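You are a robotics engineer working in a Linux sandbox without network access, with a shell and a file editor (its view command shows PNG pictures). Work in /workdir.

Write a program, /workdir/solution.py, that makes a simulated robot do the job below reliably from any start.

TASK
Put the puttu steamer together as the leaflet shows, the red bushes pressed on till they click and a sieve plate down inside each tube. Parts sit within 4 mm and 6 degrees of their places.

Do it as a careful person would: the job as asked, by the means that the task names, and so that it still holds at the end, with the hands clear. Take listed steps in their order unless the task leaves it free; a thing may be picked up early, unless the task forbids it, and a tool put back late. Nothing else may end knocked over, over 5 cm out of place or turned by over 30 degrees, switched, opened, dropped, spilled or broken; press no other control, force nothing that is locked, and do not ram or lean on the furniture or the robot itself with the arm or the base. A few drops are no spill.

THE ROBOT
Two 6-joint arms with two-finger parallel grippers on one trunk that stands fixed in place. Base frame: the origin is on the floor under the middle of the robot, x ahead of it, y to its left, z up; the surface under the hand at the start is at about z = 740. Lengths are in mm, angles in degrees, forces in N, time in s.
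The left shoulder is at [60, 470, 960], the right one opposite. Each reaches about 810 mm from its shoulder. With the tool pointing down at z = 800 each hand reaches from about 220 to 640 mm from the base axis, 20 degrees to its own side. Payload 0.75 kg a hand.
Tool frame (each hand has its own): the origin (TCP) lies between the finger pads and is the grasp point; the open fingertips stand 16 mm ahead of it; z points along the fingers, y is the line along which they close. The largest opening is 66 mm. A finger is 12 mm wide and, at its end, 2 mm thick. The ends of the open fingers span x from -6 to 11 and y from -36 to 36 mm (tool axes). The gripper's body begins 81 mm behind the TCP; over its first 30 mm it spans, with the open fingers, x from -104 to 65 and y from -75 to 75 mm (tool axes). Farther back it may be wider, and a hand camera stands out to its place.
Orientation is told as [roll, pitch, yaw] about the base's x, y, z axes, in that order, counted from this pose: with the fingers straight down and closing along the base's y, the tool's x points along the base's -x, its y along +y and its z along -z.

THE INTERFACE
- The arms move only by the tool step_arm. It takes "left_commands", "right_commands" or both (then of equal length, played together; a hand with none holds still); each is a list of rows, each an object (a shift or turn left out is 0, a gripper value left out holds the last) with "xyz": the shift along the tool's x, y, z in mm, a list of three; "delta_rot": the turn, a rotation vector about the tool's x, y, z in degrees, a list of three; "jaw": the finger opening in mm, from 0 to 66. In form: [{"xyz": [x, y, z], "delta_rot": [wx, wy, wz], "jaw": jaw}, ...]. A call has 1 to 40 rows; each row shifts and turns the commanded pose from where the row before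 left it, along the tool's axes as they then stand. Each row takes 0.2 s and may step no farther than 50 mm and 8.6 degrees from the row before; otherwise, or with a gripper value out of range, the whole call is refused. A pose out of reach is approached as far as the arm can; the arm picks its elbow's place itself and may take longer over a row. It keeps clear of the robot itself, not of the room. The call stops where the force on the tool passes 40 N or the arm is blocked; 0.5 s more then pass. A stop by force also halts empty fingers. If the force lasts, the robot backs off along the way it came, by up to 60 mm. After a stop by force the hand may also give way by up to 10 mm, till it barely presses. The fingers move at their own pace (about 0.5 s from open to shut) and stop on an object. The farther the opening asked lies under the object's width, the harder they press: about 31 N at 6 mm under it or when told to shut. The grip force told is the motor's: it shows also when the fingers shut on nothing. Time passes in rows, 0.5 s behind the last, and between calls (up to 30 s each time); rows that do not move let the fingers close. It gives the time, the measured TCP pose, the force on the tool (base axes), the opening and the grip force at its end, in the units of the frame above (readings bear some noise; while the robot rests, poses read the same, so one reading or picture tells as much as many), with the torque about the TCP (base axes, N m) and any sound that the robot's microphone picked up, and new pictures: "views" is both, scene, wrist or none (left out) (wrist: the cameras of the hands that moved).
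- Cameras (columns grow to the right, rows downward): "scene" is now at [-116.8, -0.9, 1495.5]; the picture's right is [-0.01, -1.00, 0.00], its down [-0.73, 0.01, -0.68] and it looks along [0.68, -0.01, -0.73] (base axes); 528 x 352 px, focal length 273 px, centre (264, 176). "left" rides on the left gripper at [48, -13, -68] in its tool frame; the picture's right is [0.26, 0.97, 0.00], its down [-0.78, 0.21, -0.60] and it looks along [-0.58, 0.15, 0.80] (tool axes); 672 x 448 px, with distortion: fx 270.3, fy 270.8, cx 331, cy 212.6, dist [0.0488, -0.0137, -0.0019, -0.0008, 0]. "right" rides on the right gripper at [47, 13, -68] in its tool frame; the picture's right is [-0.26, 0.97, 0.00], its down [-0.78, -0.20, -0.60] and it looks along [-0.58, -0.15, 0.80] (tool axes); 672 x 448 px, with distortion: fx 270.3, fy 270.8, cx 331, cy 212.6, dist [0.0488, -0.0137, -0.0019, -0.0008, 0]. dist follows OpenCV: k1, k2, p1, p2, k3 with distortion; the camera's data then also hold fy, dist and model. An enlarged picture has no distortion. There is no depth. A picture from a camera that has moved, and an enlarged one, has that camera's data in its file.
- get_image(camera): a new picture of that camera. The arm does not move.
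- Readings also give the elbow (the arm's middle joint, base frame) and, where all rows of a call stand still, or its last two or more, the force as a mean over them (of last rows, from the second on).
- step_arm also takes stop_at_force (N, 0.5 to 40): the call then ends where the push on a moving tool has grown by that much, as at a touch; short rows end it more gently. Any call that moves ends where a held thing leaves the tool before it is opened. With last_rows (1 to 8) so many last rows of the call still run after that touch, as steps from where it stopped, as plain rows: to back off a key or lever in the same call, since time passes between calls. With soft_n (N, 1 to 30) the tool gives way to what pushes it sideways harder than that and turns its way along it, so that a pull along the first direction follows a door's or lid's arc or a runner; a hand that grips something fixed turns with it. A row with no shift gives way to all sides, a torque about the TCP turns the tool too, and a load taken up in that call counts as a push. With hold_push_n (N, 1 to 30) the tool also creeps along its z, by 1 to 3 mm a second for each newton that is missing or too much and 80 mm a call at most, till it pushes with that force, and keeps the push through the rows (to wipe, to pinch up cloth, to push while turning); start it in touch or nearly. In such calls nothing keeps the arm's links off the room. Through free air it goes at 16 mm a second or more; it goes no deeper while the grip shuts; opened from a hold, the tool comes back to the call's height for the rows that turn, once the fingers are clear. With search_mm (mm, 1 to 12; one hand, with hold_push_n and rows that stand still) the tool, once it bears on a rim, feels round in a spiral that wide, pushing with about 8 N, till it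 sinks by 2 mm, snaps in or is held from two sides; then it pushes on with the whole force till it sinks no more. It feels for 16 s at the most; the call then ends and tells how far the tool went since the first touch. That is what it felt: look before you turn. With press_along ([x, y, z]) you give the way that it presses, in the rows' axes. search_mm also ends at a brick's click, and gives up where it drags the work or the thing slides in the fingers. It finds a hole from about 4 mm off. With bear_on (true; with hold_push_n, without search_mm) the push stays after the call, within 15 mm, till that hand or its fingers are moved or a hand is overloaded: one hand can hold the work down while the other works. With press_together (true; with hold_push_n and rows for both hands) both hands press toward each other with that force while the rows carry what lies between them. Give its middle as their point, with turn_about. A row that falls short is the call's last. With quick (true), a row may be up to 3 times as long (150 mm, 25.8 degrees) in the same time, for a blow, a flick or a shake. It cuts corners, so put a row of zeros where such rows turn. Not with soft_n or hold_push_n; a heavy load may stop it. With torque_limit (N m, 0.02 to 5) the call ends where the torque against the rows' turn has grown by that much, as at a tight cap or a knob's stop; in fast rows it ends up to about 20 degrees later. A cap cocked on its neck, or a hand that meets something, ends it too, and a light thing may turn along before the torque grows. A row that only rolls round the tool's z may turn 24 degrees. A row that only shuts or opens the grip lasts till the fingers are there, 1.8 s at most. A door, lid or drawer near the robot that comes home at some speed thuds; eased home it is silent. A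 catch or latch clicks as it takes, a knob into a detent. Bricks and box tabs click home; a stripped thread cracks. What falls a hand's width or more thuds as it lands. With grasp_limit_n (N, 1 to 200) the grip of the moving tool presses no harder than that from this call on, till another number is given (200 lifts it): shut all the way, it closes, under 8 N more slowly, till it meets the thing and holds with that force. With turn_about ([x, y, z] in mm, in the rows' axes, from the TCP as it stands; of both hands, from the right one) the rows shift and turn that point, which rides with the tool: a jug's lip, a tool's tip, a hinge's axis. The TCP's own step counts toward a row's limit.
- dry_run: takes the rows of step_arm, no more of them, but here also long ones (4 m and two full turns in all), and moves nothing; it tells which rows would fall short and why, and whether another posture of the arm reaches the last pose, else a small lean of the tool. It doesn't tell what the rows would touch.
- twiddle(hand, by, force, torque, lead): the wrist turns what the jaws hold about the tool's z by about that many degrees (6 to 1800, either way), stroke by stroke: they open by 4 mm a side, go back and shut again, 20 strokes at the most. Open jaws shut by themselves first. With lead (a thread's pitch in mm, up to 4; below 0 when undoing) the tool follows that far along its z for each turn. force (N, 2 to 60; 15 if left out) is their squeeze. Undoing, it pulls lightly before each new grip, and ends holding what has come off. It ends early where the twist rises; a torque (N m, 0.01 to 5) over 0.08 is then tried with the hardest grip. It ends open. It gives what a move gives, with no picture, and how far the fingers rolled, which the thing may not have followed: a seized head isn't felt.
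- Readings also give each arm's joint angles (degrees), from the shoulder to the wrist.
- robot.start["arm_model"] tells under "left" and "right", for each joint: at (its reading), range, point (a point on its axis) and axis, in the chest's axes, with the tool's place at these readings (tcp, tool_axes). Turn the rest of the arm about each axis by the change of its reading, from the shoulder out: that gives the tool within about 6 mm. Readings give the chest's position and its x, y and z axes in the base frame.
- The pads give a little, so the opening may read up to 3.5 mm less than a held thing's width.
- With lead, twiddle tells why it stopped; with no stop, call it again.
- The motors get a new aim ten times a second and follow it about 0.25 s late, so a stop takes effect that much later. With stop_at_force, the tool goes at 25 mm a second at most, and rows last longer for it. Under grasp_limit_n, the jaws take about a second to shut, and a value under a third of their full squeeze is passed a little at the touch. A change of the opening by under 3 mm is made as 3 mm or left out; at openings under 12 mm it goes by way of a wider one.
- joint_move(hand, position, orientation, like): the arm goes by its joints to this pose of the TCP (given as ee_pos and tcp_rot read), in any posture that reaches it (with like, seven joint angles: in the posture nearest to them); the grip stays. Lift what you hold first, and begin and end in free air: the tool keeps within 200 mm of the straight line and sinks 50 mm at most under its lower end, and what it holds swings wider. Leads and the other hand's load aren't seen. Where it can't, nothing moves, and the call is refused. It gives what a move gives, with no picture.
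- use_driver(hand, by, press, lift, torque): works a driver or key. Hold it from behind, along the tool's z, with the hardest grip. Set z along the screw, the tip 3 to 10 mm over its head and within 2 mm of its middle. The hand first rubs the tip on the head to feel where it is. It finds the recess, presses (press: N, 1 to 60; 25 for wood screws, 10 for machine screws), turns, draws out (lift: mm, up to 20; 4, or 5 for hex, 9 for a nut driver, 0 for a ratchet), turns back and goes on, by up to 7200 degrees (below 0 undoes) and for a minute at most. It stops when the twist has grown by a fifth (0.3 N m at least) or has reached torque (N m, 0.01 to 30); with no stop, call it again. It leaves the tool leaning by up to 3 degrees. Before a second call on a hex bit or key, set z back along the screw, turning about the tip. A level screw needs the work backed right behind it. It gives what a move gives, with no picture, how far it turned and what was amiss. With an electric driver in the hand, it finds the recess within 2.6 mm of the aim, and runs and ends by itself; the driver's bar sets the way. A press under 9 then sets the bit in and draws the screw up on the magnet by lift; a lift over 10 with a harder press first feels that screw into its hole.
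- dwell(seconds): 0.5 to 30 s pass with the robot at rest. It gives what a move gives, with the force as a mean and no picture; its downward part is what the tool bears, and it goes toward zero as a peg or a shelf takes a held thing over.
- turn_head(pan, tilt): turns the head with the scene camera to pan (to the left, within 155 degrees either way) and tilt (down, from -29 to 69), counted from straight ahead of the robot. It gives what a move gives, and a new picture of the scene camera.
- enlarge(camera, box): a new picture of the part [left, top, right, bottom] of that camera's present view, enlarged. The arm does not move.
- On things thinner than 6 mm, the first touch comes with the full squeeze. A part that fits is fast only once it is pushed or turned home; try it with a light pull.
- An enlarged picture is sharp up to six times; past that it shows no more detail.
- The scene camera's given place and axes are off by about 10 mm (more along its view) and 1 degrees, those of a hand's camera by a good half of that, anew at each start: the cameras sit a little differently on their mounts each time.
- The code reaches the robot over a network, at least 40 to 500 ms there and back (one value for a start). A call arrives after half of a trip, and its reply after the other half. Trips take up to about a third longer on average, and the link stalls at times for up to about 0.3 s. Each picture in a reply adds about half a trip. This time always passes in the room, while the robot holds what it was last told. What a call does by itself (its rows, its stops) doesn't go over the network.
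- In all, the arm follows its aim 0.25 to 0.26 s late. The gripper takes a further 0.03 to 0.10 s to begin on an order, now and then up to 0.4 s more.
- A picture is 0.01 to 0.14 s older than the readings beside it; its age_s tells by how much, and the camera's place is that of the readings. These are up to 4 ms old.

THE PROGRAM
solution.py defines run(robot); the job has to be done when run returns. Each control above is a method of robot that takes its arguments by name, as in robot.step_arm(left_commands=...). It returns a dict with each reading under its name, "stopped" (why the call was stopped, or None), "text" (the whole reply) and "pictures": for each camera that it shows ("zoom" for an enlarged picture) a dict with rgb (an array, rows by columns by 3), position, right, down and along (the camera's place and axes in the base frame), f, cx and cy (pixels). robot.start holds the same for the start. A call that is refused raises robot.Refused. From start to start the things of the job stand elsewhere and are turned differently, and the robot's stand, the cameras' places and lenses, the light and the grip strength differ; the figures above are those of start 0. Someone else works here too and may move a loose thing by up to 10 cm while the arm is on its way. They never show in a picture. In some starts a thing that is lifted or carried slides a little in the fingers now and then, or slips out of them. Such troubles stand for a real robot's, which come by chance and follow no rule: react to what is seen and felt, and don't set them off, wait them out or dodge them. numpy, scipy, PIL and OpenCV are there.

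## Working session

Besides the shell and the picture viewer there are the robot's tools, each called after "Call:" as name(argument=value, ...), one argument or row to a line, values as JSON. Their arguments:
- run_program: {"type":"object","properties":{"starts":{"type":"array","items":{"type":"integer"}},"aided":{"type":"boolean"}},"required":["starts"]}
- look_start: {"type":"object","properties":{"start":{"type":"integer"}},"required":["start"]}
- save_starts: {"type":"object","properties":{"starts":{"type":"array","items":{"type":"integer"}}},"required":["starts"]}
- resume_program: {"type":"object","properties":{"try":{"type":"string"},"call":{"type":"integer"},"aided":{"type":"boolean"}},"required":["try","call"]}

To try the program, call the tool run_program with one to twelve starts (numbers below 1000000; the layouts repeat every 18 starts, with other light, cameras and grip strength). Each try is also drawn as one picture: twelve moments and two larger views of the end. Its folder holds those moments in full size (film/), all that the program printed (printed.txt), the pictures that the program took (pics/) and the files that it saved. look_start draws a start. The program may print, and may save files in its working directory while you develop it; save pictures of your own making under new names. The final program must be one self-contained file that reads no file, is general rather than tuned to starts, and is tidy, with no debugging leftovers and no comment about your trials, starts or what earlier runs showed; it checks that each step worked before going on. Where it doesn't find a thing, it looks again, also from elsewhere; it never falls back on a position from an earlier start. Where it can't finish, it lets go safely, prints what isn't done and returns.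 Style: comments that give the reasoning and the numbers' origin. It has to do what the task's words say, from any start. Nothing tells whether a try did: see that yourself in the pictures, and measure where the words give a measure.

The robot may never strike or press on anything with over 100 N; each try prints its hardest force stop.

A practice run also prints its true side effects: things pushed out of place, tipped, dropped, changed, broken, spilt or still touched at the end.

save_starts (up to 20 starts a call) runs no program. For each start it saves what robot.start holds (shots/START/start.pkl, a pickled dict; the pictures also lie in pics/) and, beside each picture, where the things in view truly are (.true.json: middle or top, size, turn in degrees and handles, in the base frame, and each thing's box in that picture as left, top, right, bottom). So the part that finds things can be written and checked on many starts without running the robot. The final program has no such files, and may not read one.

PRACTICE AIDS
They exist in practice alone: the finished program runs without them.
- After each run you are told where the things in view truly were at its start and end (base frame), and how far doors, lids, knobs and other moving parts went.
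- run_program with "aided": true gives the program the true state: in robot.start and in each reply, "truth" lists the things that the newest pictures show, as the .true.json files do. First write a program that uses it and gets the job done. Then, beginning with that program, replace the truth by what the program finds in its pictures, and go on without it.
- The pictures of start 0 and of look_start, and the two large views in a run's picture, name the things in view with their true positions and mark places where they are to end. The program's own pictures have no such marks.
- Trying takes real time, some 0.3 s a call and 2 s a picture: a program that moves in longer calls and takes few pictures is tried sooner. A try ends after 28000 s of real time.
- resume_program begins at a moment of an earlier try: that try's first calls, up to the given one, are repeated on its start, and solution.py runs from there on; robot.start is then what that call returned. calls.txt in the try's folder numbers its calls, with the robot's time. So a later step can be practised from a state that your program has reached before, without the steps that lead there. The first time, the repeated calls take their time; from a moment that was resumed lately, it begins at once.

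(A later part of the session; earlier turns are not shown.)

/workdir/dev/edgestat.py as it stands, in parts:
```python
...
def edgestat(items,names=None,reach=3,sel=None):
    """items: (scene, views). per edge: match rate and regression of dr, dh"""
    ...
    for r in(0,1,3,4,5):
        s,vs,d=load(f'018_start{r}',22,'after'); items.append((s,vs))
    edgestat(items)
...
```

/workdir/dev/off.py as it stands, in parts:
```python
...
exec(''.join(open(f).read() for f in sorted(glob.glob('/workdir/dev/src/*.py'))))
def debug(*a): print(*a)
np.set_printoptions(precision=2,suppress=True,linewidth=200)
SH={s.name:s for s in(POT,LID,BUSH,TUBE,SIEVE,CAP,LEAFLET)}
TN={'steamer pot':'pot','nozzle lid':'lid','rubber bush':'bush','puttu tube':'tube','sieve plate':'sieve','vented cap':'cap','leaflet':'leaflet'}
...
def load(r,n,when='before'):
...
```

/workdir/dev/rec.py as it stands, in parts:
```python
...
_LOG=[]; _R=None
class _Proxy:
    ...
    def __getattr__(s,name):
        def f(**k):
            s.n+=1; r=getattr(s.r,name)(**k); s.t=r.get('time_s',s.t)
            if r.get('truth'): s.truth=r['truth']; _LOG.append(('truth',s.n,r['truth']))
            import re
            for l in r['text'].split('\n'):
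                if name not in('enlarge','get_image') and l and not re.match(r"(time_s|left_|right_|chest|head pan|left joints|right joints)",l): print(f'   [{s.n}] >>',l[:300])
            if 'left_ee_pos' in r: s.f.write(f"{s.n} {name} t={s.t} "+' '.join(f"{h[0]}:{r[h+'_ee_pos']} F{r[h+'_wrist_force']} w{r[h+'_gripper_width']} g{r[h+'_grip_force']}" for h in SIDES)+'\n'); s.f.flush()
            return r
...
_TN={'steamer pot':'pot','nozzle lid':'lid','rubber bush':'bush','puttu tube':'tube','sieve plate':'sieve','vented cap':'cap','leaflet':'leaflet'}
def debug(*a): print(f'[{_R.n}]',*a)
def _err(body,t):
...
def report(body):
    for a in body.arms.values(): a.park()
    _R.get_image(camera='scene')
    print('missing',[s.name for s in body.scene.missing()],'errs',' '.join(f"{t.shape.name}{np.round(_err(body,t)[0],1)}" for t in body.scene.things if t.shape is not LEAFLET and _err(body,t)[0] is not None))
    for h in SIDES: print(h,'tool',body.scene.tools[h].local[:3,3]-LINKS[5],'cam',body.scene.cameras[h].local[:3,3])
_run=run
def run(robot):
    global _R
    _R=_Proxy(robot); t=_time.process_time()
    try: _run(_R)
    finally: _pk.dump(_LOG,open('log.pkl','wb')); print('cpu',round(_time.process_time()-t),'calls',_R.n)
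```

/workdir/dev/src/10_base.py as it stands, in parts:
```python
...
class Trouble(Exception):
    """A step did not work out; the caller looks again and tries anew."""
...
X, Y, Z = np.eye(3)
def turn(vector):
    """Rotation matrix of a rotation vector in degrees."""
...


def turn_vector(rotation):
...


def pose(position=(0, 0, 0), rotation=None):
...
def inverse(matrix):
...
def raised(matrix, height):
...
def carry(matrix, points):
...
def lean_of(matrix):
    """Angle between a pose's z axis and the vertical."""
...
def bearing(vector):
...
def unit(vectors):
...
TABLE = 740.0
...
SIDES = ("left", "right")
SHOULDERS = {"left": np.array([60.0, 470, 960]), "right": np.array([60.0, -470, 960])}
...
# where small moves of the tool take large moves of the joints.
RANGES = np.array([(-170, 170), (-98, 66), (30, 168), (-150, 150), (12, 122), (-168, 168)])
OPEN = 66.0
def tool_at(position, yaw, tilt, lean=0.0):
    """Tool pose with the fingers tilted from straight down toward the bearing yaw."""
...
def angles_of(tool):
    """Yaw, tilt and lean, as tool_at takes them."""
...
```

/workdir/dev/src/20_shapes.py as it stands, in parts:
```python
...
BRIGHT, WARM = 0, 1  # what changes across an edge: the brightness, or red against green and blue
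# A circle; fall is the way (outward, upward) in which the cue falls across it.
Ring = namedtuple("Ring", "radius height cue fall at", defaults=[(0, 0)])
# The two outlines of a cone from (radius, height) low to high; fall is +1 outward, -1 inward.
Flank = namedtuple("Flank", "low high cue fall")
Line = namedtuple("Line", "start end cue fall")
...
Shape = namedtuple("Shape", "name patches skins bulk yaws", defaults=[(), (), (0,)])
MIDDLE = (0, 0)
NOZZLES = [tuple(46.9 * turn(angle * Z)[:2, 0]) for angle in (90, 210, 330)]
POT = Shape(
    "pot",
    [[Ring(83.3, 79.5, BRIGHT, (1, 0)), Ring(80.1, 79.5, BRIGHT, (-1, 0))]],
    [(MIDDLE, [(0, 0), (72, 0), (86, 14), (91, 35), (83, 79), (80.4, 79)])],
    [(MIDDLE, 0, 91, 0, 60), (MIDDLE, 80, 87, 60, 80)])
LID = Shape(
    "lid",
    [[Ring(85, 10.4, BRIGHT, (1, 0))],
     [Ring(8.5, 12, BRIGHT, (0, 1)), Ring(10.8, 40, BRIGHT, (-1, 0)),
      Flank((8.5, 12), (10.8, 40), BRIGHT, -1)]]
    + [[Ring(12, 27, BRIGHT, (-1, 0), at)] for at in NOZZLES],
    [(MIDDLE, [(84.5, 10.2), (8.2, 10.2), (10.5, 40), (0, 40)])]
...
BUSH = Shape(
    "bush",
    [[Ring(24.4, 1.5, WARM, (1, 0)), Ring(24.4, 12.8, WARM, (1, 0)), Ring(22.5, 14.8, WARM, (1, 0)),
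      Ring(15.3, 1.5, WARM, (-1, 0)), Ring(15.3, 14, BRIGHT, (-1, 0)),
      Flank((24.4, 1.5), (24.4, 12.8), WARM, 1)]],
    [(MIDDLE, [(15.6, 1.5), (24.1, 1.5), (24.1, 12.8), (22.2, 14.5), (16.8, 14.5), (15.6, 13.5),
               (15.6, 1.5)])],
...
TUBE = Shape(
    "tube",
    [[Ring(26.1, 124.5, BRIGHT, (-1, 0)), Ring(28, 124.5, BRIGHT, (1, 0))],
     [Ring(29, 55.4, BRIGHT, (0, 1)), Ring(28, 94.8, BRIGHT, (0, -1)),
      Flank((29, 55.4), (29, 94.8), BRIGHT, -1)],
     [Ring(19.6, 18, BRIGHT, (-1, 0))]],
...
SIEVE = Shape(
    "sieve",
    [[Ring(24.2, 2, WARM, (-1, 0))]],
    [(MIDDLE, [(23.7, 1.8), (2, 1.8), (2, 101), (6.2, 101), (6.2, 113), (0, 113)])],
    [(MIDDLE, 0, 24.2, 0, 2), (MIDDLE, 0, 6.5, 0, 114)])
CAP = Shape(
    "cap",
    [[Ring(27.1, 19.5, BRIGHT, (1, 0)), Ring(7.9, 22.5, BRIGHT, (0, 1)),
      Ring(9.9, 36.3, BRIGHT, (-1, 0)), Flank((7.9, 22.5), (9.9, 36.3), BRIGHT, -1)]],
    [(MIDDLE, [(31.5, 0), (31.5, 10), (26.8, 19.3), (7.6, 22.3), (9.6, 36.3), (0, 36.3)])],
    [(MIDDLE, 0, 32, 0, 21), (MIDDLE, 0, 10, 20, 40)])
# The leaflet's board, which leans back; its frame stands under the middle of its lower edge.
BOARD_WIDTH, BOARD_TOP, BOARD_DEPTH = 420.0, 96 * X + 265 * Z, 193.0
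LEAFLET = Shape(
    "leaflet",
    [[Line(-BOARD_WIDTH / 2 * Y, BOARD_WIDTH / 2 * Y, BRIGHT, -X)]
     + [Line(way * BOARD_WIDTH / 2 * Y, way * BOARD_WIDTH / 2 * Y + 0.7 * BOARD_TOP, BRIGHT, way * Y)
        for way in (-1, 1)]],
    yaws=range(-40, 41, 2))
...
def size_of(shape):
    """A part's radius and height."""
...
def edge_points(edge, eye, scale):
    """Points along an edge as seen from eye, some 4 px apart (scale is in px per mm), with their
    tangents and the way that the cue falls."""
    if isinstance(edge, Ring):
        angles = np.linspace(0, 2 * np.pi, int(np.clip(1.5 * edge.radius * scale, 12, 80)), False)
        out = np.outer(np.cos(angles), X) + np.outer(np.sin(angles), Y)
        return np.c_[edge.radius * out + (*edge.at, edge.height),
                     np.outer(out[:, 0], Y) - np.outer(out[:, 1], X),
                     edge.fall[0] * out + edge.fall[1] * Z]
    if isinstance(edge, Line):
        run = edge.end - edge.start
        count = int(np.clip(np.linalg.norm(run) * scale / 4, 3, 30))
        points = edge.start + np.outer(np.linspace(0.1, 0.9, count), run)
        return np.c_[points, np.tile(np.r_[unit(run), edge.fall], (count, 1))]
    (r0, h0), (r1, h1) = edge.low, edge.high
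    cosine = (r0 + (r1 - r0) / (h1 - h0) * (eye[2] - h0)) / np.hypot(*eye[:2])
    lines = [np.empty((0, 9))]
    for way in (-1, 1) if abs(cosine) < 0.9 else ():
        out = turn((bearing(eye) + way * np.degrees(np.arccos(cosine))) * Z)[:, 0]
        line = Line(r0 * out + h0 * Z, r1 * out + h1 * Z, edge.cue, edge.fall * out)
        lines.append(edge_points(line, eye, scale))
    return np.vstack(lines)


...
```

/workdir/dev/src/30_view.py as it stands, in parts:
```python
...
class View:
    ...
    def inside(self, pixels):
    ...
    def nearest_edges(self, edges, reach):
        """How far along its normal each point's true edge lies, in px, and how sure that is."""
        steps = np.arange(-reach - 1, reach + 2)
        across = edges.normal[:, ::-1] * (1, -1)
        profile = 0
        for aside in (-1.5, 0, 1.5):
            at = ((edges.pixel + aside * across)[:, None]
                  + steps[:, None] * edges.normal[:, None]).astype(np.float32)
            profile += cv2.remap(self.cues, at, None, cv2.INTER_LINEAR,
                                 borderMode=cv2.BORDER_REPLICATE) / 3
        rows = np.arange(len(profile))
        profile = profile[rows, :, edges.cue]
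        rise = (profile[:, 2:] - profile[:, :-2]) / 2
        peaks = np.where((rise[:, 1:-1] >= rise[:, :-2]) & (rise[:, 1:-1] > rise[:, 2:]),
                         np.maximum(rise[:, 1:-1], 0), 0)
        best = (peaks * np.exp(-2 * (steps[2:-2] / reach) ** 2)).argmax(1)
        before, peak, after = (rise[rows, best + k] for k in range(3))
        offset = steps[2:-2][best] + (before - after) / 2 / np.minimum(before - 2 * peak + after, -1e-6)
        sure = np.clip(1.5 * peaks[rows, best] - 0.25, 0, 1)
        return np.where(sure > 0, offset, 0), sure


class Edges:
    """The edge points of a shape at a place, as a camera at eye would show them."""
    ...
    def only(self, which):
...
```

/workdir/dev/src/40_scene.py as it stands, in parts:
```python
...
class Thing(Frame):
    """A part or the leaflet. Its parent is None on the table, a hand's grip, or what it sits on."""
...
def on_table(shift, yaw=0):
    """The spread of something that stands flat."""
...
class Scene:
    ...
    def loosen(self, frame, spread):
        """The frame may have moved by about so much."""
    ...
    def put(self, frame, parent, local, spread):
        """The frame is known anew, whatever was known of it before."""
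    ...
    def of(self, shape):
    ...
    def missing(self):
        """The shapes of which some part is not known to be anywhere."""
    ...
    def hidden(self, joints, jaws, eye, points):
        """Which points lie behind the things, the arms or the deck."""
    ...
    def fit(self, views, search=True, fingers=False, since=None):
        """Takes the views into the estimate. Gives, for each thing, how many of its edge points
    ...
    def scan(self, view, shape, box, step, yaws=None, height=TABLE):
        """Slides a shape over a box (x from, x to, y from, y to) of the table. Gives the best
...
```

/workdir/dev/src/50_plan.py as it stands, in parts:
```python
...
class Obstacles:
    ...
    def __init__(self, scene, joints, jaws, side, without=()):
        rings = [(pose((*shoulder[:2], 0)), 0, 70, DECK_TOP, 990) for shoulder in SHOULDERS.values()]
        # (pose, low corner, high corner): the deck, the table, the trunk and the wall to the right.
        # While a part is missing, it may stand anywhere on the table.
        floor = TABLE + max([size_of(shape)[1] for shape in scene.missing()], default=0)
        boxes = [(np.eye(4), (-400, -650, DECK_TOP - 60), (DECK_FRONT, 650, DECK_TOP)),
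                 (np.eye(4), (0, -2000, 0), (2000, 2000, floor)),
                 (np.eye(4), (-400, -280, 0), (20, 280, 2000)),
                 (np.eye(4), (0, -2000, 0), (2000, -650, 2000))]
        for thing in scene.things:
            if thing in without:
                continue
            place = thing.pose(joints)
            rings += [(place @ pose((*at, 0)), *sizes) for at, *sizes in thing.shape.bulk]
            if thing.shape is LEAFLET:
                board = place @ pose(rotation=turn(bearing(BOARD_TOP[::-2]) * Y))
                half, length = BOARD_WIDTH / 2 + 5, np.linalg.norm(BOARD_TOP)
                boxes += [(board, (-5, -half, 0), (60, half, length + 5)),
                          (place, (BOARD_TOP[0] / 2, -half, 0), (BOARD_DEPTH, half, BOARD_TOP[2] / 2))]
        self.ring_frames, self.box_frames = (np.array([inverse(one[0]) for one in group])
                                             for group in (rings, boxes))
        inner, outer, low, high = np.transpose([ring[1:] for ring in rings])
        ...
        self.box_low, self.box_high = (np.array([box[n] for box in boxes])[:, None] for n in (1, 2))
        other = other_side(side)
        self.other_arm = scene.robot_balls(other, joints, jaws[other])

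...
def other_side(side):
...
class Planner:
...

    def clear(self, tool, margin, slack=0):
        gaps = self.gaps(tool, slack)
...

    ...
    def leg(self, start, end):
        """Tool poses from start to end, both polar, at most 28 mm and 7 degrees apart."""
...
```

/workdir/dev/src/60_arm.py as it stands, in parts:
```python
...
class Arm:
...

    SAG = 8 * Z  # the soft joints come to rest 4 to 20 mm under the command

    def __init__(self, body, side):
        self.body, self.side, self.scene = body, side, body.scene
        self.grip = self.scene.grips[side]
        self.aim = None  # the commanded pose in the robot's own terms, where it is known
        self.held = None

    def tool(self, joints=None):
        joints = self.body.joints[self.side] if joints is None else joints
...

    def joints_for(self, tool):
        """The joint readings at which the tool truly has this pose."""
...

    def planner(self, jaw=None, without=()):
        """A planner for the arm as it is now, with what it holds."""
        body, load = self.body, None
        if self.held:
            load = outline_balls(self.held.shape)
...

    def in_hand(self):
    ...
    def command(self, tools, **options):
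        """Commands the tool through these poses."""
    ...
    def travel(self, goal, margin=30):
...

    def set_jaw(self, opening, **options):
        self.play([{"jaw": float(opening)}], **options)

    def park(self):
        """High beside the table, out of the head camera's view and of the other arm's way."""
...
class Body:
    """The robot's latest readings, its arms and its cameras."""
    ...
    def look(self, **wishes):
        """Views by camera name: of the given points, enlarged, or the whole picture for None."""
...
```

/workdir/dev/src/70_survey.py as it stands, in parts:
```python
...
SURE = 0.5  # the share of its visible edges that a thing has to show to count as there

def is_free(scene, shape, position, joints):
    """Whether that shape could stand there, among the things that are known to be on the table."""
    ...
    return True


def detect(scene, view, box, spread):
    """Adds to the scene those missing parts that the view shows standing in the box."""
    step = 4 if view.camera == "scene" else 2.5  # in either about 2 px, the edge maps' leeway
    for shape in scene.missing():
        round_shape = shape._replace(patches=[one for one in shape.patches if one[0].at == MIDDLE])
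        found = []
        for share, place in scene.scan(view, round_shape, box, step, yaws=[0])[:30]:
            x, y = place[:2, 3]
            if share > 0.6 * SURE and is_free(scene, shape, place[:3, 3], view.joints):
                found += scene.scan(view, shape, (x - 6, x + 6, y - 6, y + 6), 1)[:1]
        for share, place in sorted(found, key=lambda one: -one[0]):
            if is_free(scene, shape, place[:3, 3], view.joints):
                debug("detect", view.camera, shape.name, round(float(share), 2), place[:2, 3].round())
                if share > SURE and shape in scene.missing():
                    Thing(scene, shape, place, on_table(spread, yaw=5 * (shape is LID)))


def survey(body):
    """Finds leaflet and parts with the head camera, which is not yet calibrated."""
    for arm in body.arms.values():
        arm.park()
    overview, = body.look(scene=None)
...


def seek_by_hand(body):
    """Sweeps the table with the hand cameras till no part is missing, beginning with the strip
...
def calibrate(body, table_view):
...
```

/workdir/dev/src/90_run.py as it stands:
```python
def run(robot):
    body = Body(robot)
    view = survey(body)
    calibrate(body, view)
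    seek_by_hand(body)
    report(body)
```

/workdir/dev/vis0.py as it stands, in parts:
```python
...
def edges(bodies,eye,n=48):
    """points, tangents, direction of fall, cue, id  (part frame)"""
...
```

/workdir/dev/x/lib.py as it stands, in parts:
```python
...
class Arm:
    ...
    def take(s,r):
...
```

View /workdir/pics/a.png

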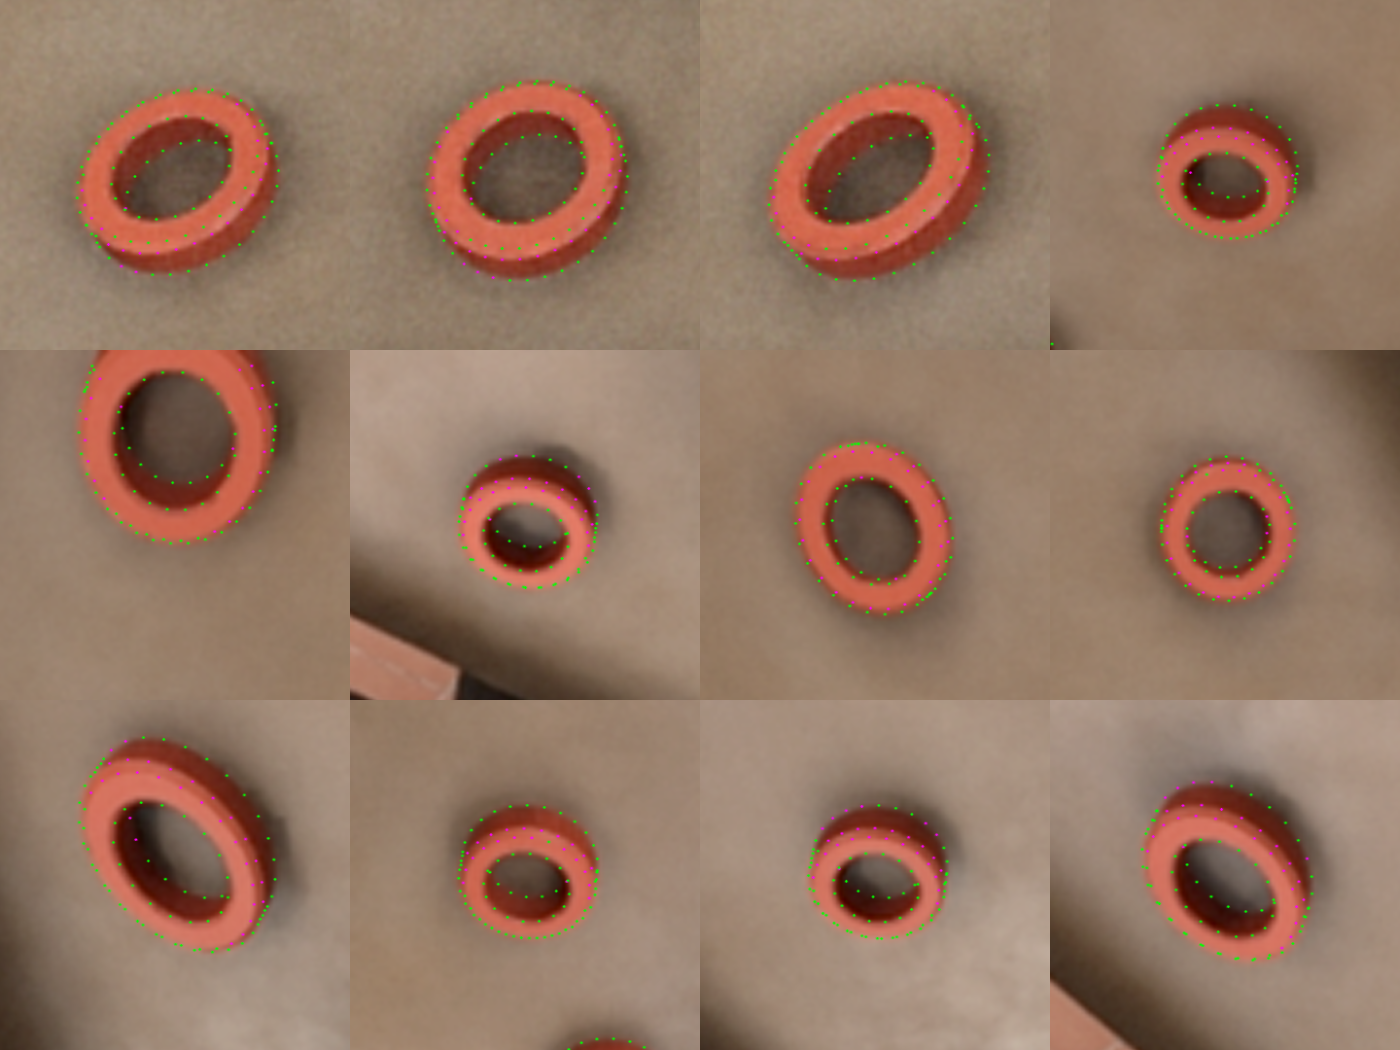

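```bash
cd /workdir/dev; cat > sub.py <<'E'
def sub(f,a,b):
    s=open('/workdir/dev/src/'+f).read(); assert s.count(a)==1,(f,a,s.count(a)); open('/workdir/dev/src/'+f,'w').write(s.replace(a,b))
def between(f,a,b,new):
    s=open('/workdir/dev/src/'+f).read(); i=s.index(a); j=s.index(b,i) if b else len(s); open('/workdir/dev/src/'+f,'w').write(s[:i]+new+s[j:])
E
python3 - <<'E'
from sub import *
sub('30_view.py','''        profile = profile[rows, :, edges.cue]
''','''        # Back from logarithms, which would draw each edge toward its dark side.
        step = np.take(self.FULL_STEP, edges.cue)[:, None]
        profile = np.exp(profile[rows, :, edges.cue] * step)
        profile /= profile.mean(1, keepdims=True) * step
''')
sub('20_shapes.py','''# A circle; fall is the way (outward, upward) in which the cue falls across it.
Ring = namedtuple("Ring", "radius height cue fall at", defaults=[(0, 0)])''','''# A circle; fall is the way (outward, upward) in which the cue falls across it. Some show only on
# the side that is NEAR the camera, or FAR from it.
NEAR, FAR = 1, -1
Ring = namedtuple("Ring", "radius height cue fall side at", defaults=[0, (0, 0)])''')
sub('20_shapes.py','''        return np.c_[edge.radius * out''','''        out = out[edge.side * (out[:, :2] @ (eye[:2] - edge.at) - edge.radius) >= 0]
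        return np.c_[edge.radius * out''')
sub('20_shapes.py','Ring(12, 27, BRIGHT, (-1, 0), at)','Ring(12, 27, BRIGHT, (-1, 0), at=at)')
sub('20_shapes.py','Ring(10.8, 40, BRIGHT, (-1, 0))','Ring(10.8, 40, BRIGHT, (-1, 0), FAR)')
sub('20_shapes.py','Ring(9.9, 36.3, BRIGHT, (-1, 0))','Ring(9.9, 36.3, BRIGHT, (-1, 0), FAR)')
sub('20_shapes.py','''Ring(24.4, 1.5, WARM, (1, 0)), Ring(24.4, 12.8, WARM, (1, 0)), Ring(22.5, 14.8, WARM, (1, 0)),
''','''Ring(24.4, 1.5, WARM, (1, 0)), Ring(24.2, 14, WARM, (1, 0), FAR), Ring(24, 14.2, BRIGHT, (1, 0), NEAR),
''')
sub('30_view.py','''        rows = np.arange(len(profile))''','''        rows = np.arange(len(edges))''')
sub('10_base.py','(-170, 170), (-98, 66), (30, 168), (-150, 150), (12, 122), (-168, 168)','(-166, 166), (-95, 61), (30, 168), (-150, 150), (14, 116), (-166, 166)')
E
cat > t3.py <<'E'
from edgestat import *
items=[]
for r in(0,1,3,4,5):
    s,vs,d=load(f'018_start{r}',22,'after')
    s.fit(vs,False,True,d['args'][2]); items.append((s,vs))
edgestat(items)
for lean in np.arange(10,26,1.5):
  out=[]
  for w in(208,209,210,211,212):
    top=280*np.array([np.sin(np.radians(lean)),0,np.cos(np.radians(lean))]); sh=Shape('l',[[Line(way*w*Y,way*w*Y+0.7*top,BRIGHT,way*Y) for way in(-1,1)]]); G=[]
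    for s,vs in items:
        for v in vs:
            eye=s.cameras[v.camera].pose(v.joints); e=Edges(sh,s.of(LEAFLET)[0].pose(),v,eye); e=e.only(e.ahead&v.inside(e.pixel))
            if len(e)>3: o,ww=v.nearest_edges(e,2); G+=list(ww*(abs(o)<1))
    out.append(np.mean(G))
  print(lean,np.array(out))
E
python3 t3.py
```

```text
bush 0 Ring [24.4, 1.5] n 1533 good 0.51->0.97 near 0.99 side 0.94 far 0.00 head 0.98 dr,dh [-0.45  1.83]
bush 1 Ring [24.2, 14.0] n 1676 good 0.86->0.92 near   -  side 0.95 far 0.90 head 1.00 dr,dh [ 0.1  -1.13]
bush 2 Ring [24.0, 14.2] n 1362 good 0.66->0.74 near 0.89 side 0.47 far   -  head 0.90 dr,dh [-0.5  -2.01]
bush 3 Ring [15.3, 1.5] n 839 good 0.81->0.89 near   -  side 0.71 far 0.93 head 0.95 dr,dh [-0.46  1.52]
bush 4 Ring [15.3, 14.0] n 2010 good 0.96->0.97 near 0.96 side 0.97 far 0.99 head 0.99 dr,dh [0.15 0.1 ]
bush 5 Flank [[24.4, 1.5], [24.4, 12.8]] n 731 good 0.95->0.96 near   -  side 0.96 far   -  head 1.00 dr,dh [-0.25 -0.  ]
cap 0 Ring [27.1, 19.5] n 4078 good 0.89->0.90 near 0.90 side 0.95 far 0.85 head 0.96 dr,dh [-0.02 -0.13]
cap 1 Ring [7.9, 22.5] n 960 good 0.92->0.94 near 0.99 side 0.83 far   -  head 1.00 dr,dh [-0.18  0.41]
cap 2 Ring [9.9, 36.3] n 1048 good 0.86->0.86 near   -  side 0.89 far 0.85 head 0.98 dr,dh [-0.22  0.2 ]
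cap 3 Flank [[7.9, 22.5], [9.9, 36.3]] n 979 good 0.99->1.00 near 1.00 side 1.00 far   -  head 1.00 dr,dh [-0.17  0.02]
leaflet 0 Line [[-0.0, -210.0, -0.0], [0.0, 210.0, 0.0]] n 1063 good 0.94->0.95 near   -  side 0.92 far 0.96 head 1.00 dr,dh [-0.85  1.  ]
leaflet 1 Line [[-0.0, -210.0, -0.0], [67.2, -210.0, 185.5]] n 910 good 0.28->0.30 near   -  side 0.30 far 0.30 head 0.44 dr,dh [ 0.66 -0.24]
leaflet 2 Line [[0.0, 210.0, 0.0], [67.2, 210.0, 185.5]] n 474 good 0.29->0.29 near   -  side 0.18 far 0.33 head 0.19 dr,dh [ 0.36 -0.13]
lid 0 Ring [85.0, 10.4] n 2655 good 0.97->0.97 near 1.00 side 0.97 far 0.95 head 1.00 dr,dh [ 0.12 -0.31]
lid 1 Ring [8.5, 12.0] n 187 good 0.91->0.91 near 0.98 side 0.81 far   -  head 0.91 dr,dh [-0.13 -0.14]
lid 2 Ring [10.8, 40.0] n 229 good 0.97->0.98 near   -  side 0.97 far 0.98 head 1.00 dr,dh [-0.25  0.33]
lid 3 Flank [[8.5, 12.0], [10.8, 40.0]] n 287 good 1.00->1.00 near   -  side 1.00 far   -  head 1.00 dr,dh [-0.05  0.  ]
lid 4 Ring [12.0, 27.0] n 484 good 0.96->0.96 near 0.96 side 0.94 far 0.98 head 1.00 dr,dh [-0.05  0.08]
lid 5 Ring [12.0, 27.0] n 496 good 0.95->0.96 near 0.99 side 0.93 far 0.96 head 1.00 dr,dh [-0.17 -0.14]
lid 6 Ring [12.0, 27.0] n 391 good 0.95->0.95 near 0.91 side 0.97 far 0.96 head 1.00 dr,dh [-0.15 -0.02]
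pot 0 Ring [83.3, 79.5] n 3400 good 0.80->0.83 near 0.72 side 0.85 far 0.87 head 0.98 dr,dh [ 0.3  -0.22]
pot 1 Ring [80.1, 79.5] n 3322 good 0.60->0.71 near 0.57 side 0.86 far 0.67 head 0.92 dr,dh [-0.29 -0.83]
sieve 0 Ring [24.2, 2.0] n 4092 good 0.94->0.97 near 0.97 side 0.98 far 0.96 head 0.99 dr,dh [0.39 0.09]
tube 0 Ring [26.1, 124.5] n 3252 good 0.70->0.88 near 0.95 side 0.92 far 0.77 head 0.92 dr,dh [-0.51 -0.74]
tube 1 Ring [28.0, 124.5] n 3503 good 0.44->0.61 near 0.50 side 0.67 far 0.66 head 0.91 dr,dh [ 0.76 -0.58]
tube 2 Ring [29.0, 55.4] n 2305 good 0.82->0.82 near 1.00 side 0.61 far   -  head 0.82 dr,dh [-0.23 -0.4 ]
tube 3 Ring [28.0, 94.8] n 1963 good 0.60->0.71 near 0.81 side 0.58 far   -  head 0.62 dr,dh [-0.48 -1.6 ]
tube 4 Flank [[29.0, 55.4], [29.0, 94.8]] n 1673 good 0.90->0.90 near   -  side 0.90 far   -  head 0.95 dr,dh [-0.14 -0.  ]
tube 5 Ring [19.6, 18.0] n 96 good 0.94->0.95 near 1.00 side 0.90 far 0.96 head   -  dr,dh [-0.19 -0.18]
10.0 [0.1  0.11 0.11 0.1  0.08]
11.5 [0.1  0.11 0.12 0.11 0.08]
13.0 [0.11 0.12 0.13 0.12 0.09]
14.5 [0.12 0.14 0.14 0.13 0.1 ]
16.0 [0.13 0.14 0.15 0.14 0.1 ]
17.5 [0.14 0.16 0.17 0.15 0.11]
19.0 [0.16 0.18 0.19 0.17 0.13]
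20.5 [0.18 0.2  0.22 0.19 0.15]
22.0 [0.2  0.23 0.24 0.22 0.16]
23.5 [0.22 0.27 0.28 0.25 0.19]
25.0 [0.25 0.31 0.34 0.3  0.22]
```

```bash
cd /workdir/dev; python3 - <<'E'
from sub import *
between('30_view.py','        # Back from logarithms','        rise = (profile','''        profile = profile[rows, :, edges.cue]
        # Back from the logarithm, which would draw each edge toward its dark side.
        light = np.exp(profile * self.FULL_STEP[BRIGHT])
        light /= light.mean(1, keepdims=True) * self.FULL_STEP[BRIGHT]
        profile = np.where(edges.cue[:, None] == BRIGHT, light, profile)
''')
E
sed -i 's/np.arange(10,26,1.5)/np.arange(25,36,1)/; s/edgestat(items)/edgestat(items,["bush","sieve"])/' t3.py; python3 t3.py
```

```text
bush 0 Ring [24.4, 1.5] n 1538 good 0.80->0.99 near 1.00 side 0.97 far   -  head 1.00 dr,dh [-0.21  1.37]
bush 1 Ring [24.2, 14.0] n 1676 good 0.93->0.94 near   -  side 0.97 far 0.93 head 1.00 dr,dh [ 0.27 -0.87]
bush 2 Ring [24.0, 14.2] n 1362 good 0.64->0.73 near 0.89 side 0.47 far   -  head 0.91 dr,dh [-0.45 -2.07]
bush 3 Ring [15.3, 1.5] n 843 good 0.86->0.90 near   -  side 0.69 far 0.96 head 0.97 dr,dh [-0.57  0.87]
bush 4 Ring [15.3, 14.0] n 2013 good 0.97->0.98 near 0.97 side 0.97 far 1.00 head 1.00 dr,dh [ 0.15 -0.01]
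bush 5 Flank [[24.4, 1.5], [24.4, 12.8]] n 732 good 0.97->0.97 near   -  side 0.97 far   -  head 1.00 dr,dh [0.04 0.  ]
sieve 0 Ring [24.2, 2.0] n 4089 good 0.96->0.98 near 0.98 side 0.98 far 0.97 head 1.00 dr,dh [0.29 0.07]
25 [0.25 0.31 0.34 0.3  0.22]
26 [0.26 0.34 0.38 0.33 0.24]
27 [0.25 0.36 0.42 0.36 0.28]
28 [0.21 0.31 0.38 0.36 0.3 ]
29 [0.18 0.2  0.24 0.25 0.26]
30 [0.14 0.13 0.16 0.15 0.2 ]
31 [0.13 0.14 0.13 0.12 0.13]
32 [0.12 0.14 0.11 0.11 0.12]
33 [0.12 0.14 0.1  0.09 0.11]
34 [0.12 0.13 0.1  0.09 0.1 ]
35 [0.12 0.12 0.09 0.08 0.09]
```

```bash
cd /workdir/dev; python3 - <<'E'
from sub import *
between('20_shapes.py','    [[Ring(24.4, 1.5, WARM','    [(MIDDLE, [(15.6','''    [[Ring(24.2, 2.5, WARM, (1, 0)), Ring(24.3, 13.3, WARM, (1, 0), FAR),
      Ring(23.6, 13.2, BRIGHT, (1, 0), NEAR), Ring(14.9, 2.2, WARM, (-1, 0)),
      Ring(15.4, 14, BRIGHT, (-1, 0)), Flank((24.4, 1.5), (24.4, 12.8), WARM, 1)]],
''')
sub('20_shapes.py','Ring(26.1, 124.5, BRIGHT, (-1, 0)), Ring(28, 124.5, BRIGHT, (1, 0))','Ring(25.9, 124.3, BRIGHT, (-1, 0)), Ring(28.3, 124.3, BRIGHT, (1, 0))')
sub('20_shapes.py','Ring(28, 94.8, BRIGHT','Ring(28, 94, BRIGHT')
sub('20_shapes.py','Ring(24.2, 2, WARM','Ring(24.4, 2, WARM')
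sub('20_shapes.py','96 * X + 265 * Z','135 * X + 265 * Z')
sub('20_shapes.py','0.7 * BOARD_TOP','0.4 * BOARD_TOP')
between('70_survey.py','SURE = ','def is_free','''SURE = 0.6  # the share of its edges that a part has to show to count as found


''')
between('70_survey.py','def detect','def survey','''def detect(scene, view, box, spread):
    """Adds to the scene those missing parts that the view shows standing in the box."""
    step = 4 if view.camera == "scene" else 2.5  # in either about 2 px, the edge maps' leeway
    eye, found = scene.cameras[view.camera].pose(view.joints)[:3, 3], []
    for shape in scene.missing():
        round_shape = shape._replace(patches=[one for one in shape.patches if one[0].at == MIDDLE])
        for share, place in scene.scan(view, round_shape, box, step, yaws=[0])[:30]:
            x, y = place[:2, 3]
            if share > 0.6 * SURE:
                closer = scene.scan(view, shape, (x - 6, x + 6, y - 6, y + 6), 1)
                found += [(share, shape, place) for share, place in closer[:1] if share > SURE]
    # The surest first: one part's edges may pass for another's, on its place or behind it.
    for share, shape, place in sorted(found, key=lambda one: -one[0]):
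        top = carry(place, size_of(shape)[1] * (shape is not SIEVE) * Z[None])
        if (shape in scene.missing() and is_free(scene, shape, place[:3, 3], view.joints)
                and not scene.hidden(view.joints, view.jaws, eye, top)[0]):
            debug("detect", view.camera, shape.name, round(float(share), 2), place[:2, 3].round())
            Thing(scene, shape, place, on_table(spread, yaw=5 * (shape is LID)))


''')
sub('60_arm.py','''        self.held = None
''','''        self.held = None
        self.reset_trim()
''')
sub('60_arm.py','''    def set_jaw(''','''    def reset_trim(self):
        self.shift_trim, self.turn_trim, self.boost = 3 * Z, 0 * Z, 0 * Z  # as the arm lags going down

    def track(self, tool, point, gains):
        """One step of a closed loop that brings the tool to a pose, and above all a point of it.
        Gives how far that point still has to go."""
        due = carry(tool, point)
        self.command([pose(due + self.shift_trim + self.boost, turn(self.turn_trim)) @ pose(-due) @ tool])
        now = self.tool()
        error = due - carry(now, point)
        # Going down, the waist stands still and sticks. It is freed by a boost that doesn't add
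        # up, as a sum would overshoot.
        across = unit(np.cross(Z, due - SHOULDERS[self.side]))
        sideways = (error * gains) @ across * across
        self.shift_trim = self.shift_trim + 0.8 * error * gains - 0.4 * sideways
        self.boost = np.clip(1.2 * sideways, -2, 2)
        spin = turn_vector(tool[:3, :3] @ now[:3, :3].T)
        self.turn_trim = self.turn_trim + 0.3 * gains[2] * spin
        trace("track", self, tool, point, error, across, spin)
        return error

    def height_over(self, tool, point):
        return (carry(self.tool(), point) - carry(tool, point))[2]

    def close_in(self, tool, point, gate, within):
        """Lowers the tool till it is gate over a pose, and point within so much of the vertical.
        Steps that all go down keep the joints on one side of their play, where they follow well."""
        self.reset_trim()
        height, extra = self.height_over(tool, point), 0
        while extra < 6:
            extra += height <= gate
            height -= 0.4 if extra else np.clip(0.3 * (height - gate), 2, 20)
            error = self.track(raised(tool, height), point, (1, 1, 1))
            if height <= gate and np.hypot(*error[:2]) < within:
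                break
        return height

    def sink(self, tool, point, heights):
        """Goes on down through these heights till the tool is held up. Gives the height it has."""
        for height in heights:
            if self.track(raised(tool, height), point, (0.5, 0.5, 0))[2] < -self.HELD_UP:
                break
        return self.height_over(tool, point)

    def rise(self, height):
        """Straight up."""
        now = self.tool()
        for step in np.linspace(0, height, int(height / 30) + 2)[1:]:
            self.command([raised(now, step + 16)])
            trace("rise", self, now, step)

    def set_jaw(''')
sub('60_arm.py','''under the command

''','''under the command
    HELD_UP = 4.5  # going down they follow within 3 mm unless something is in the way

''')
open('src/80_hands.py','w').write('''# -------------------------------------------------------------------------- taking and placing

# height: where on its axis a part is taken, by the point pad along the tool's z. width: what the
# jaws read then. opening: for coming and going. force: the squeeze, light where it would squash.
# seat: its foot's height over that of the part it sits on. entry: how far over that it meets it.
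Handling = namedtuple("Handling", "height pad width opening force seat entry")
HANDLING = {"lid": Handling(31, 4, 19.5, 40, 200, 72, 8),
            "bush": Handling(11, 9, 45, 60, 6, 10.4, 17),
            "tube": Handling(109, 4, 54.6, 66, 200, 0, 15),
            "sieve": Handling(107, 9, 11.5, 26, 200, 18, 107),
            "cap": Handling(33, 9, 17.1, 36, 200, 115, 10)}
PAD_X = 3.0  # the fingers' middle lies this far beside the tool's axis
TILTS = (0, 12, 24, 35, 45, 54)
Stance = namedtuple("Stance", "cost yaw")


def pad_of(shape):
    return np.array([PAD_X, 0, HANDLING[shape.name].pad])


def planned_hold(shape, tilt):
    """A part's pose in the tool frame when it is taken with that tilt."""
    return pose(pad_of(shape)) @ inverse(tool_at(HANDLING[shape.name].height * Z, 0, tilt))


def tool_for(place, hold, yaw):
    """The tool pose of that yaw that has the held part at place; the parts are round."""
    spin = yaw - angles_of(place @ inverse(hold))[0]
    return place @ pose(rotation=turn(spin * Z)) @ inverse(hold)


def best_stance(planner, place, hold, rise):
    """The yaw with which the hand best gets to place, and rise up from there."""
    best = Stance(np.inf, None)
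    toward = bearing(place[:3, 3] - SHOULDERS[planner.arm.side])
    for swing in sorted(range(-165, 166, 15), key=abs):
        cost = (swing / 100) ** 2
        if cost > best.cost:
            break
        tool = tool_for(place, hold, toward + swing)
        gaps = planner.gaps_over(tool, (0, rise / 2, rise))
        if gaps is not None and gaps.min() > 0:
            # The arm strays by about 2 mm, and by more the more it is stretched.
            cost += (4 * np.exp(-gaps / 4)).sum() + 30 * np.exp(-gaps / 1.2).sum()
            cost += (max(65 - planner.arm.joints_for(tool)[2], 0) / 25) ** 2
            best = min(best, Stance(cost, toward + swing))
    return best


def stance_costs(arm, part, place, entry):
    """For each tilt, what it costs the arm to take or leave the part at place."""
    planner = arm.planner(HANDLING[part.shape.name].opening, without=[part])
    return np.array([best_stance(planner, place, planned_hold(part.shape, tilt), entry + 55).cost
                     + ((tilt - 10) / 35) ** 2 for tilt in TILTS])


def free_spots(scene, part, joints, homes):
    """Places on the table for a part, each with the room around it. They lie among the homes,
    the places where parts stood at first, as the table's edges are not known."""
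    outline = cv2.convexHull(np.float32(homes))
    others = [(thing.pose(joints)[:2, 3], size_of(thing.shape)[0]) for thing in scene.things
              if thing.parent is None and thing is not part and thing.shape is not LEAFLET]
    for spot in product(range(270, 720, 30), range(-450, 600, 30)):
        place = pose((*spot, TABLE))
        room = min(np.linalg.norm(spot - at) - radius for at, radius in others) - size_of(part.shape)[0]
        if (room > 25 and cv2.pointPolygonTest(outline, spot, False) > 0
                and is_free(scene, LID, place[:3, 3], joints, only=LEAFLET)):
            yield room, place


def choose_route(body, part, seat, homes):
    """The first leg of the part's best way to its seat, as (arm, tilt, place). A part is left with
    the tilt it was taken with. If no arm can do both, one leaves it on the table for the other."""
    entry, arms = HANDLING[part.shape.name].entry, list(body.arms.values())
    takes = [stance_costs(arm, part, part.pose(), 15) for arm in arms]
    leaves = [stance_costs(arm, part, seat, entry) for arm in arms]
    routes = [(cost, arm, tilt, None) for arm, take, leave in zip(arms, takes, leaves)
              for tilt, cost in zip(TILTS, take + leave)]
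    detour = 5  # the price of one more taking and leaving
    first, second = np.argmin(np.min(takes, axis=1)), np.argmin(np.min(leaves, axis=1))
    if min(route[0] for route in routes) > takes[first].min() + leaves[second].min() + detour:
        def worth(spot):
            reach = max(np.linalg.norm((spot[1][:3, 3] - SHOULDERS[arms[n].side])[:2])
                        for n in (first, second))
            return min(spot[0], 70) - 0.5 * max(reach - 540, 0)
        for _, place in sorted(free_spots(body.scene, part, body.joints, homes), key=worth)[-6:]:
            onward = (stance_costs(arms[second], part, place, 15) + leaves[second]).min() + detour
            costs = takes[first] + stance_costs(arms[first], part, place, 15) + onward
            routes += [(cost, arms[first], tilt, place) for tilt, cost in zip(TILTS, costs)]
    cost, *leg = min(routes, key=lambda route: route[0])
    debug("route", part.shape.name, part.pose()[:2, 3].round(), round(cost, 1), leg[0].side, leg[1],
          None if leg[2] is None else leg[2][:2, 3])
    if cost == np.inf:
        raise Trouble(f"neither arm can bring the {part.shape.name} to its place")
    return leg


def hover_over(arm, tool, lowest):
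    """Goes over a tool pose, as low as the arm may travel; gives that height."""
    planner = arm.planner()
    height = next((height for height in np.arange(lowest, lowest + 160, 12)
                   if planner.clear(raised(tool, height), planner.margins(22), slack=5)), lowest)
    arm.travel(raised(tool, height))
    return height


def inspect(body, arm, part, around):
    """Measures anew what the arm's camera shows, and the head's around a place. Gives the share of
    the part's edges that showed."""
    scene = body.scene
    # What the arm's errors do beyond their model, and how a held part may slide and swing.
    scene.loosen(scene.tools[arm.side], (0.4, 0.4, 0.4, 0.1, 0.1, 0.1))
    if arm.held:
        scene.loosen(arm.grip, (2, 0.5, 2, 1, 4, 2))
    corners = around[:3, 3] + np.array(list(product((-70, 70), (-90, 90), (-10, 150))))
    counts = scene.fit(body.look(**{arm.side: None, "scene": corners}))
    shown, matched = counts.get(part, (0, 0))
    trace("inspect", body, part, counts)
    return matched / max(shown, 15)


def take(body, arm, part, tilt):
    scene, handling = body.scene, HANDLING[part.shape.name]
    hold, pad = planned_hold(part.shape, tilt), pad_of(part.shape)
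    yaw = best_stance(arm.planner(handling.opening, without=[part]), part.pose(), hold, 70).yaw
    arm.set_jaw(OPEN)
    entry = size_of(part.shape)[1] - handling.height + 16 - handling.pad  # fingertips at its top
    hover_over(arm, tool_for(part.pose(), hold, yaw), entry + 35)
    scene.loosen(part, on_table(3, yaw=3 * (part.shape is LID)))
    if inspect(body, arm, part, part.pose()) < SURE:
        raise Trouble(f"the {part.shape.name} is not where it was")
    tool = tool_for(part.pose(), hold, yaw)
    arm.set_jaw(handling.opening)
    height = arm.close_in(tool, pad, entry + 3, within=1.5)
    if arm.sink(tool, pad, np.linspace(height, 0, int(height / 3) + 2)[1:]) > 3.5:
        raise Trouble(f"the fingers met something over the {part.shape.name}")
    arm.set_jaw(0, grasp_limit_n=handling.force)
    debug("width", body.jaws[arm.side], "off", carry(inverse(arm.tool()), carry(tool, pad)) - pad)
    if abs(body.jaws[arm.side] - handling.width) > 3.5:
        raise Trouble(f"the fingers missed the {part.shape.name}")
    # The closing fingers bring the part to their middle.
    held = inverse(arm.tool() @ pose(pad)) @ part.pose()
    held[1, 3] -= carry(held, handling.height * Z)[1]
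    scene.put(arm.grip, scene.tools[arm.side], pose(pad), (1, 0.7, 1, 0.5, 1, 1))
    scene.put(part, arm.grip, held, (0, 0, 0, 0, 0, 3 * (part.shape is LID)))
    arm.held = part
    arm.rise(45)
    inspect(body, arm, part, part.pose(body.joints))


def leave(body, arm, base, local):
    """Sets the held part down at a pose relative to base, or on the table for None."""
    scene, part = body.scene, arm.held
    handling = HANDLING[part.shape.name]
    entry = handling.entry if base else 4

    def place():
        return base.pose() @ local if base else local

    planner = arm.planner(handling.opening, loaded=False)
    yaw = best_stance(planner, place(), arm.in_hand(), entry + 55).yaw
    if yaw is None:
        raise Trouble(f"the {arm.side} arm cannot set the {part.shape.name} down as it holds it")
    hover_over(arm, tool_for(place(), arm.in_hand(), yaw), entry + 35)
    if inspect(body, arm, part, place()) < 0.0:
        raise Trouble(f"the {part.shape.name} is not seen in the hand")
    tool, foot = tool_for(place(), arm.in_hand(), yaw), arm.in_hand()[:3, 3]
    height = arm.close_in(tool, foot, entry + 4, within=0.7 if base else 2)
    heights = np.r_[np.arange(height - 2.5, entry - 8, -2.5), np.arange(entry - 14, 6, -8),
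                    np.arange(min(entry - 9, 6), -9, -2.5)]
    height = arm.sink(tool, foot, heights)
    debug("rests at", round(height, 1))
    if part.shape is BUSH and base:
        arm.set_jaw(0, grasp_limit_n=200)
        for deeper in range(4, 25, 3):
            arm.track(raised(tool, height - deeper), foot, (0, 0, 0))
    resting = inverse(place()) @ part.pose(body.joints)
    arm.set_jaw(handling.opening)
    arm.held = None
    spread = (1.5, 1.5, 3, 1, 1, 2 * (part.shape is LID)) if base else on_table(2)
    scene.put(part, base, local @ pose(rotation=turn(bearing(resting[:, 0]) * Z)), spread)
    arm.rise(50)
    inspect(body, arm, part, place())
    debug("sits", (inverse(local) @ part.local)[:3, 3], round(lean_of(part.pose()), 1))


''')
sub('50_plan.py','''    def clear(self''','''    def gaps_over(self, tool, heights):
        """The least gaps at these heights over a tool pose, or None if one is out of range."""
        gaps = []
        for height in heights:
            gaps.append(self.gaps(raised(tool, height)))
            if gaps[-1] is None:
                return None
        return np.min(gaps, axis=0)

    def margins(self, margin):
        """That margin to all but the deck, to which the gap has one already."""
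        return np.r_[8, np.full(self.obstacles.count - 1, margin)]

    def clear(self''')
sub('50_plan.py','''        other = other_side(side)
''','''        self.count = len(boxes) + len(rings) + 1
        other = other_side(side)
''')
sub('60_arm.py','''    def planner(self, jaw=None, without=()):
        """A planner for the arm as it is now, with what it holds."""
        body, load = self.body, None
        if self.held:''','''    def planner(self, jaw=None, without=(), loaded=True):
        """A planner for the arm as it is now, with what it holds."""
        body, load = self.body, None
        if self.held and loaded:''')
sub('70_survey.py','''def is_free(scene, shape, position, joints):''','''def is_free(scene, shape, position, joints, only=None):''')
sub('70_survey.py','''    for thing in scene.things:
        offset''','''    for thing in scene.of(only) if only else scene.things:
        offset''')
open('src/90_run.py','w').write('''def fit_part(body, shape, base, at, homes):
    scene = body.scene
    local = pose((*at, HANDLING[shape.name].seat))
    part = min((thing for thing in scene.of(shape) if thing.parent is None),
               key=lambda thing: np.linalg.norm(thing.pose()[:2, 3] - base.pose()[:2, 3]))
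    while part.parent is None:
        for arm in body.arms.values():
            if arm.side == "right":
                arm.park()
        arm, tilt, spot = choose_route(body, part, base.pose() @ local, homes)
        body.arms[other_side(arm.side)].park()
        take(body, arm, part, tilt)
        if spot is None:
            leave(body, arm, base, local)
        else:
            leave(body, arm, None, spot)
    return part


def run(robot):
    body = Body(robot)
    scene = body.scene
    view = survey(body)
    calibrate(body, view)
    seek_by_hand(body)
    homes = [thing.pose()[:2, 3] for thing in scene.things if thing.shape is not LEAFLET]
    lid = fit_part(body, LID, scene.of(POT)[0], MIDDLE, homes)
    nozzles = sorted(NOZZLES, key=lambda at: -np.linalg.norm(carry(lid.pose(), np.r_[at, 0]) - SHOULDERS["left"]))
    bushes = [fit_part(body, BUSH, lid, at, homes) for at in nozzles]
    tubes = [fit_part(body, TUBE, bush, MIDDLE, homes) for bush in bushes]
    sieves = [fit_part(body, SIEVE, tube, MIDDLE, homes) for tube in tubes]
    caps = [fit_part(body, CAP, tube, MIDDLE, homes) for tube in tubes]
    report(body)
''')
s=open('rec.py').read()
s=s.replace("def debug(*a): print(f'[{_R.n}]',*a)","""_DF=open('debug.txt','w')
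def debug(*a): print(f'[{_R.n}]',*a,file=_DF,flush=True)
def trace(kind,*a):
    if kind=='track':
        arm,tool,point,e,ac,spin=a; rad=np.cross(ac,Z)
        _LOG.append(('track',_R.n,arm.side,tool,point,e,ac,spin,arm.body.joints[arm.side],arm.aim))
        debug(f"   z={carry(tool,point)[2]:.1f} rad {e@rad:.1f} tan {e@ac:.1f} z {e[2]:.1f} spin",spin,'trim',arm.shift_trim,'F',_R.last[arm.side+'_wrist_force'][2],'w',arm.body.jaws[arm.side])
    if kind=='rise':
        arm,now,step=a; d=arm.tool()[:3,3]-now[:3,3]; ac=unit(np.cross(Z,now[:3,3]-SHOULDERS[arm.side])); debug(f"   rise {step:.0f}: rad {d@np.cross(ac,Z):.1f} tan {d@ac:.1f} z {d[2]:.1f}")
    if kind=='inspect':
        body,part,counts=a; pot=body.scene.of(POT)[0]
        def rel(t):
            e,x=_err(body,t); g=_err(body,pot)[0]
            if g is not None: _G[0]=g
            return '' if e is None else f"err{np.round(e-_G[0],1)} true tilt {x.get('tilt')} foot {x.get('foot_top_z')}"
        debug(f'fit{_NF[0]}',part.shape.name,rel(part),f"lean {lean_of(part.pose(body.joints)):.1f} z {part.pose(body.joints)[2,3]:.1f}",'|',' '.join(f"{'*'*(f is part)}{f.shape.name}:{c[1]/c[0]:.2f}/{c[0]:.0f}" for f,c in counts.items() if f is part or c[1]/c[0]<0.5))
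_G=[0]""")
s=s.replace("print(f'   [{s.n}] >>',l[:300])","debug('>>',l[:300])").replace("            if 'left_ee_pos' in r: s.f","            if 'left_ee_pos' in r: s.last=r; s.f")
s=s.replace("    print('missing'","    debug('missing'").replace("for h in SIDES: print(h,'tool'","for h in SIDES: debug(h,'tool'")
s=s.replace("    try: _run(_R)\n","    try: _run(_R)\n    except Exception as e:\n        import traceback; debug(traceback.format_exc()); print('EXC',repr(e))\n")
open('rec.py','w').write(s)
s=open('off.py').read()
s=s.replace("def debug(*a): print(*a)\n","def debug(*a): print(*a)\ndef trace(*a): pass\n",1)
open('off.py','w').write(s)
E
./build.sh dev
```

```text
(no output)
```

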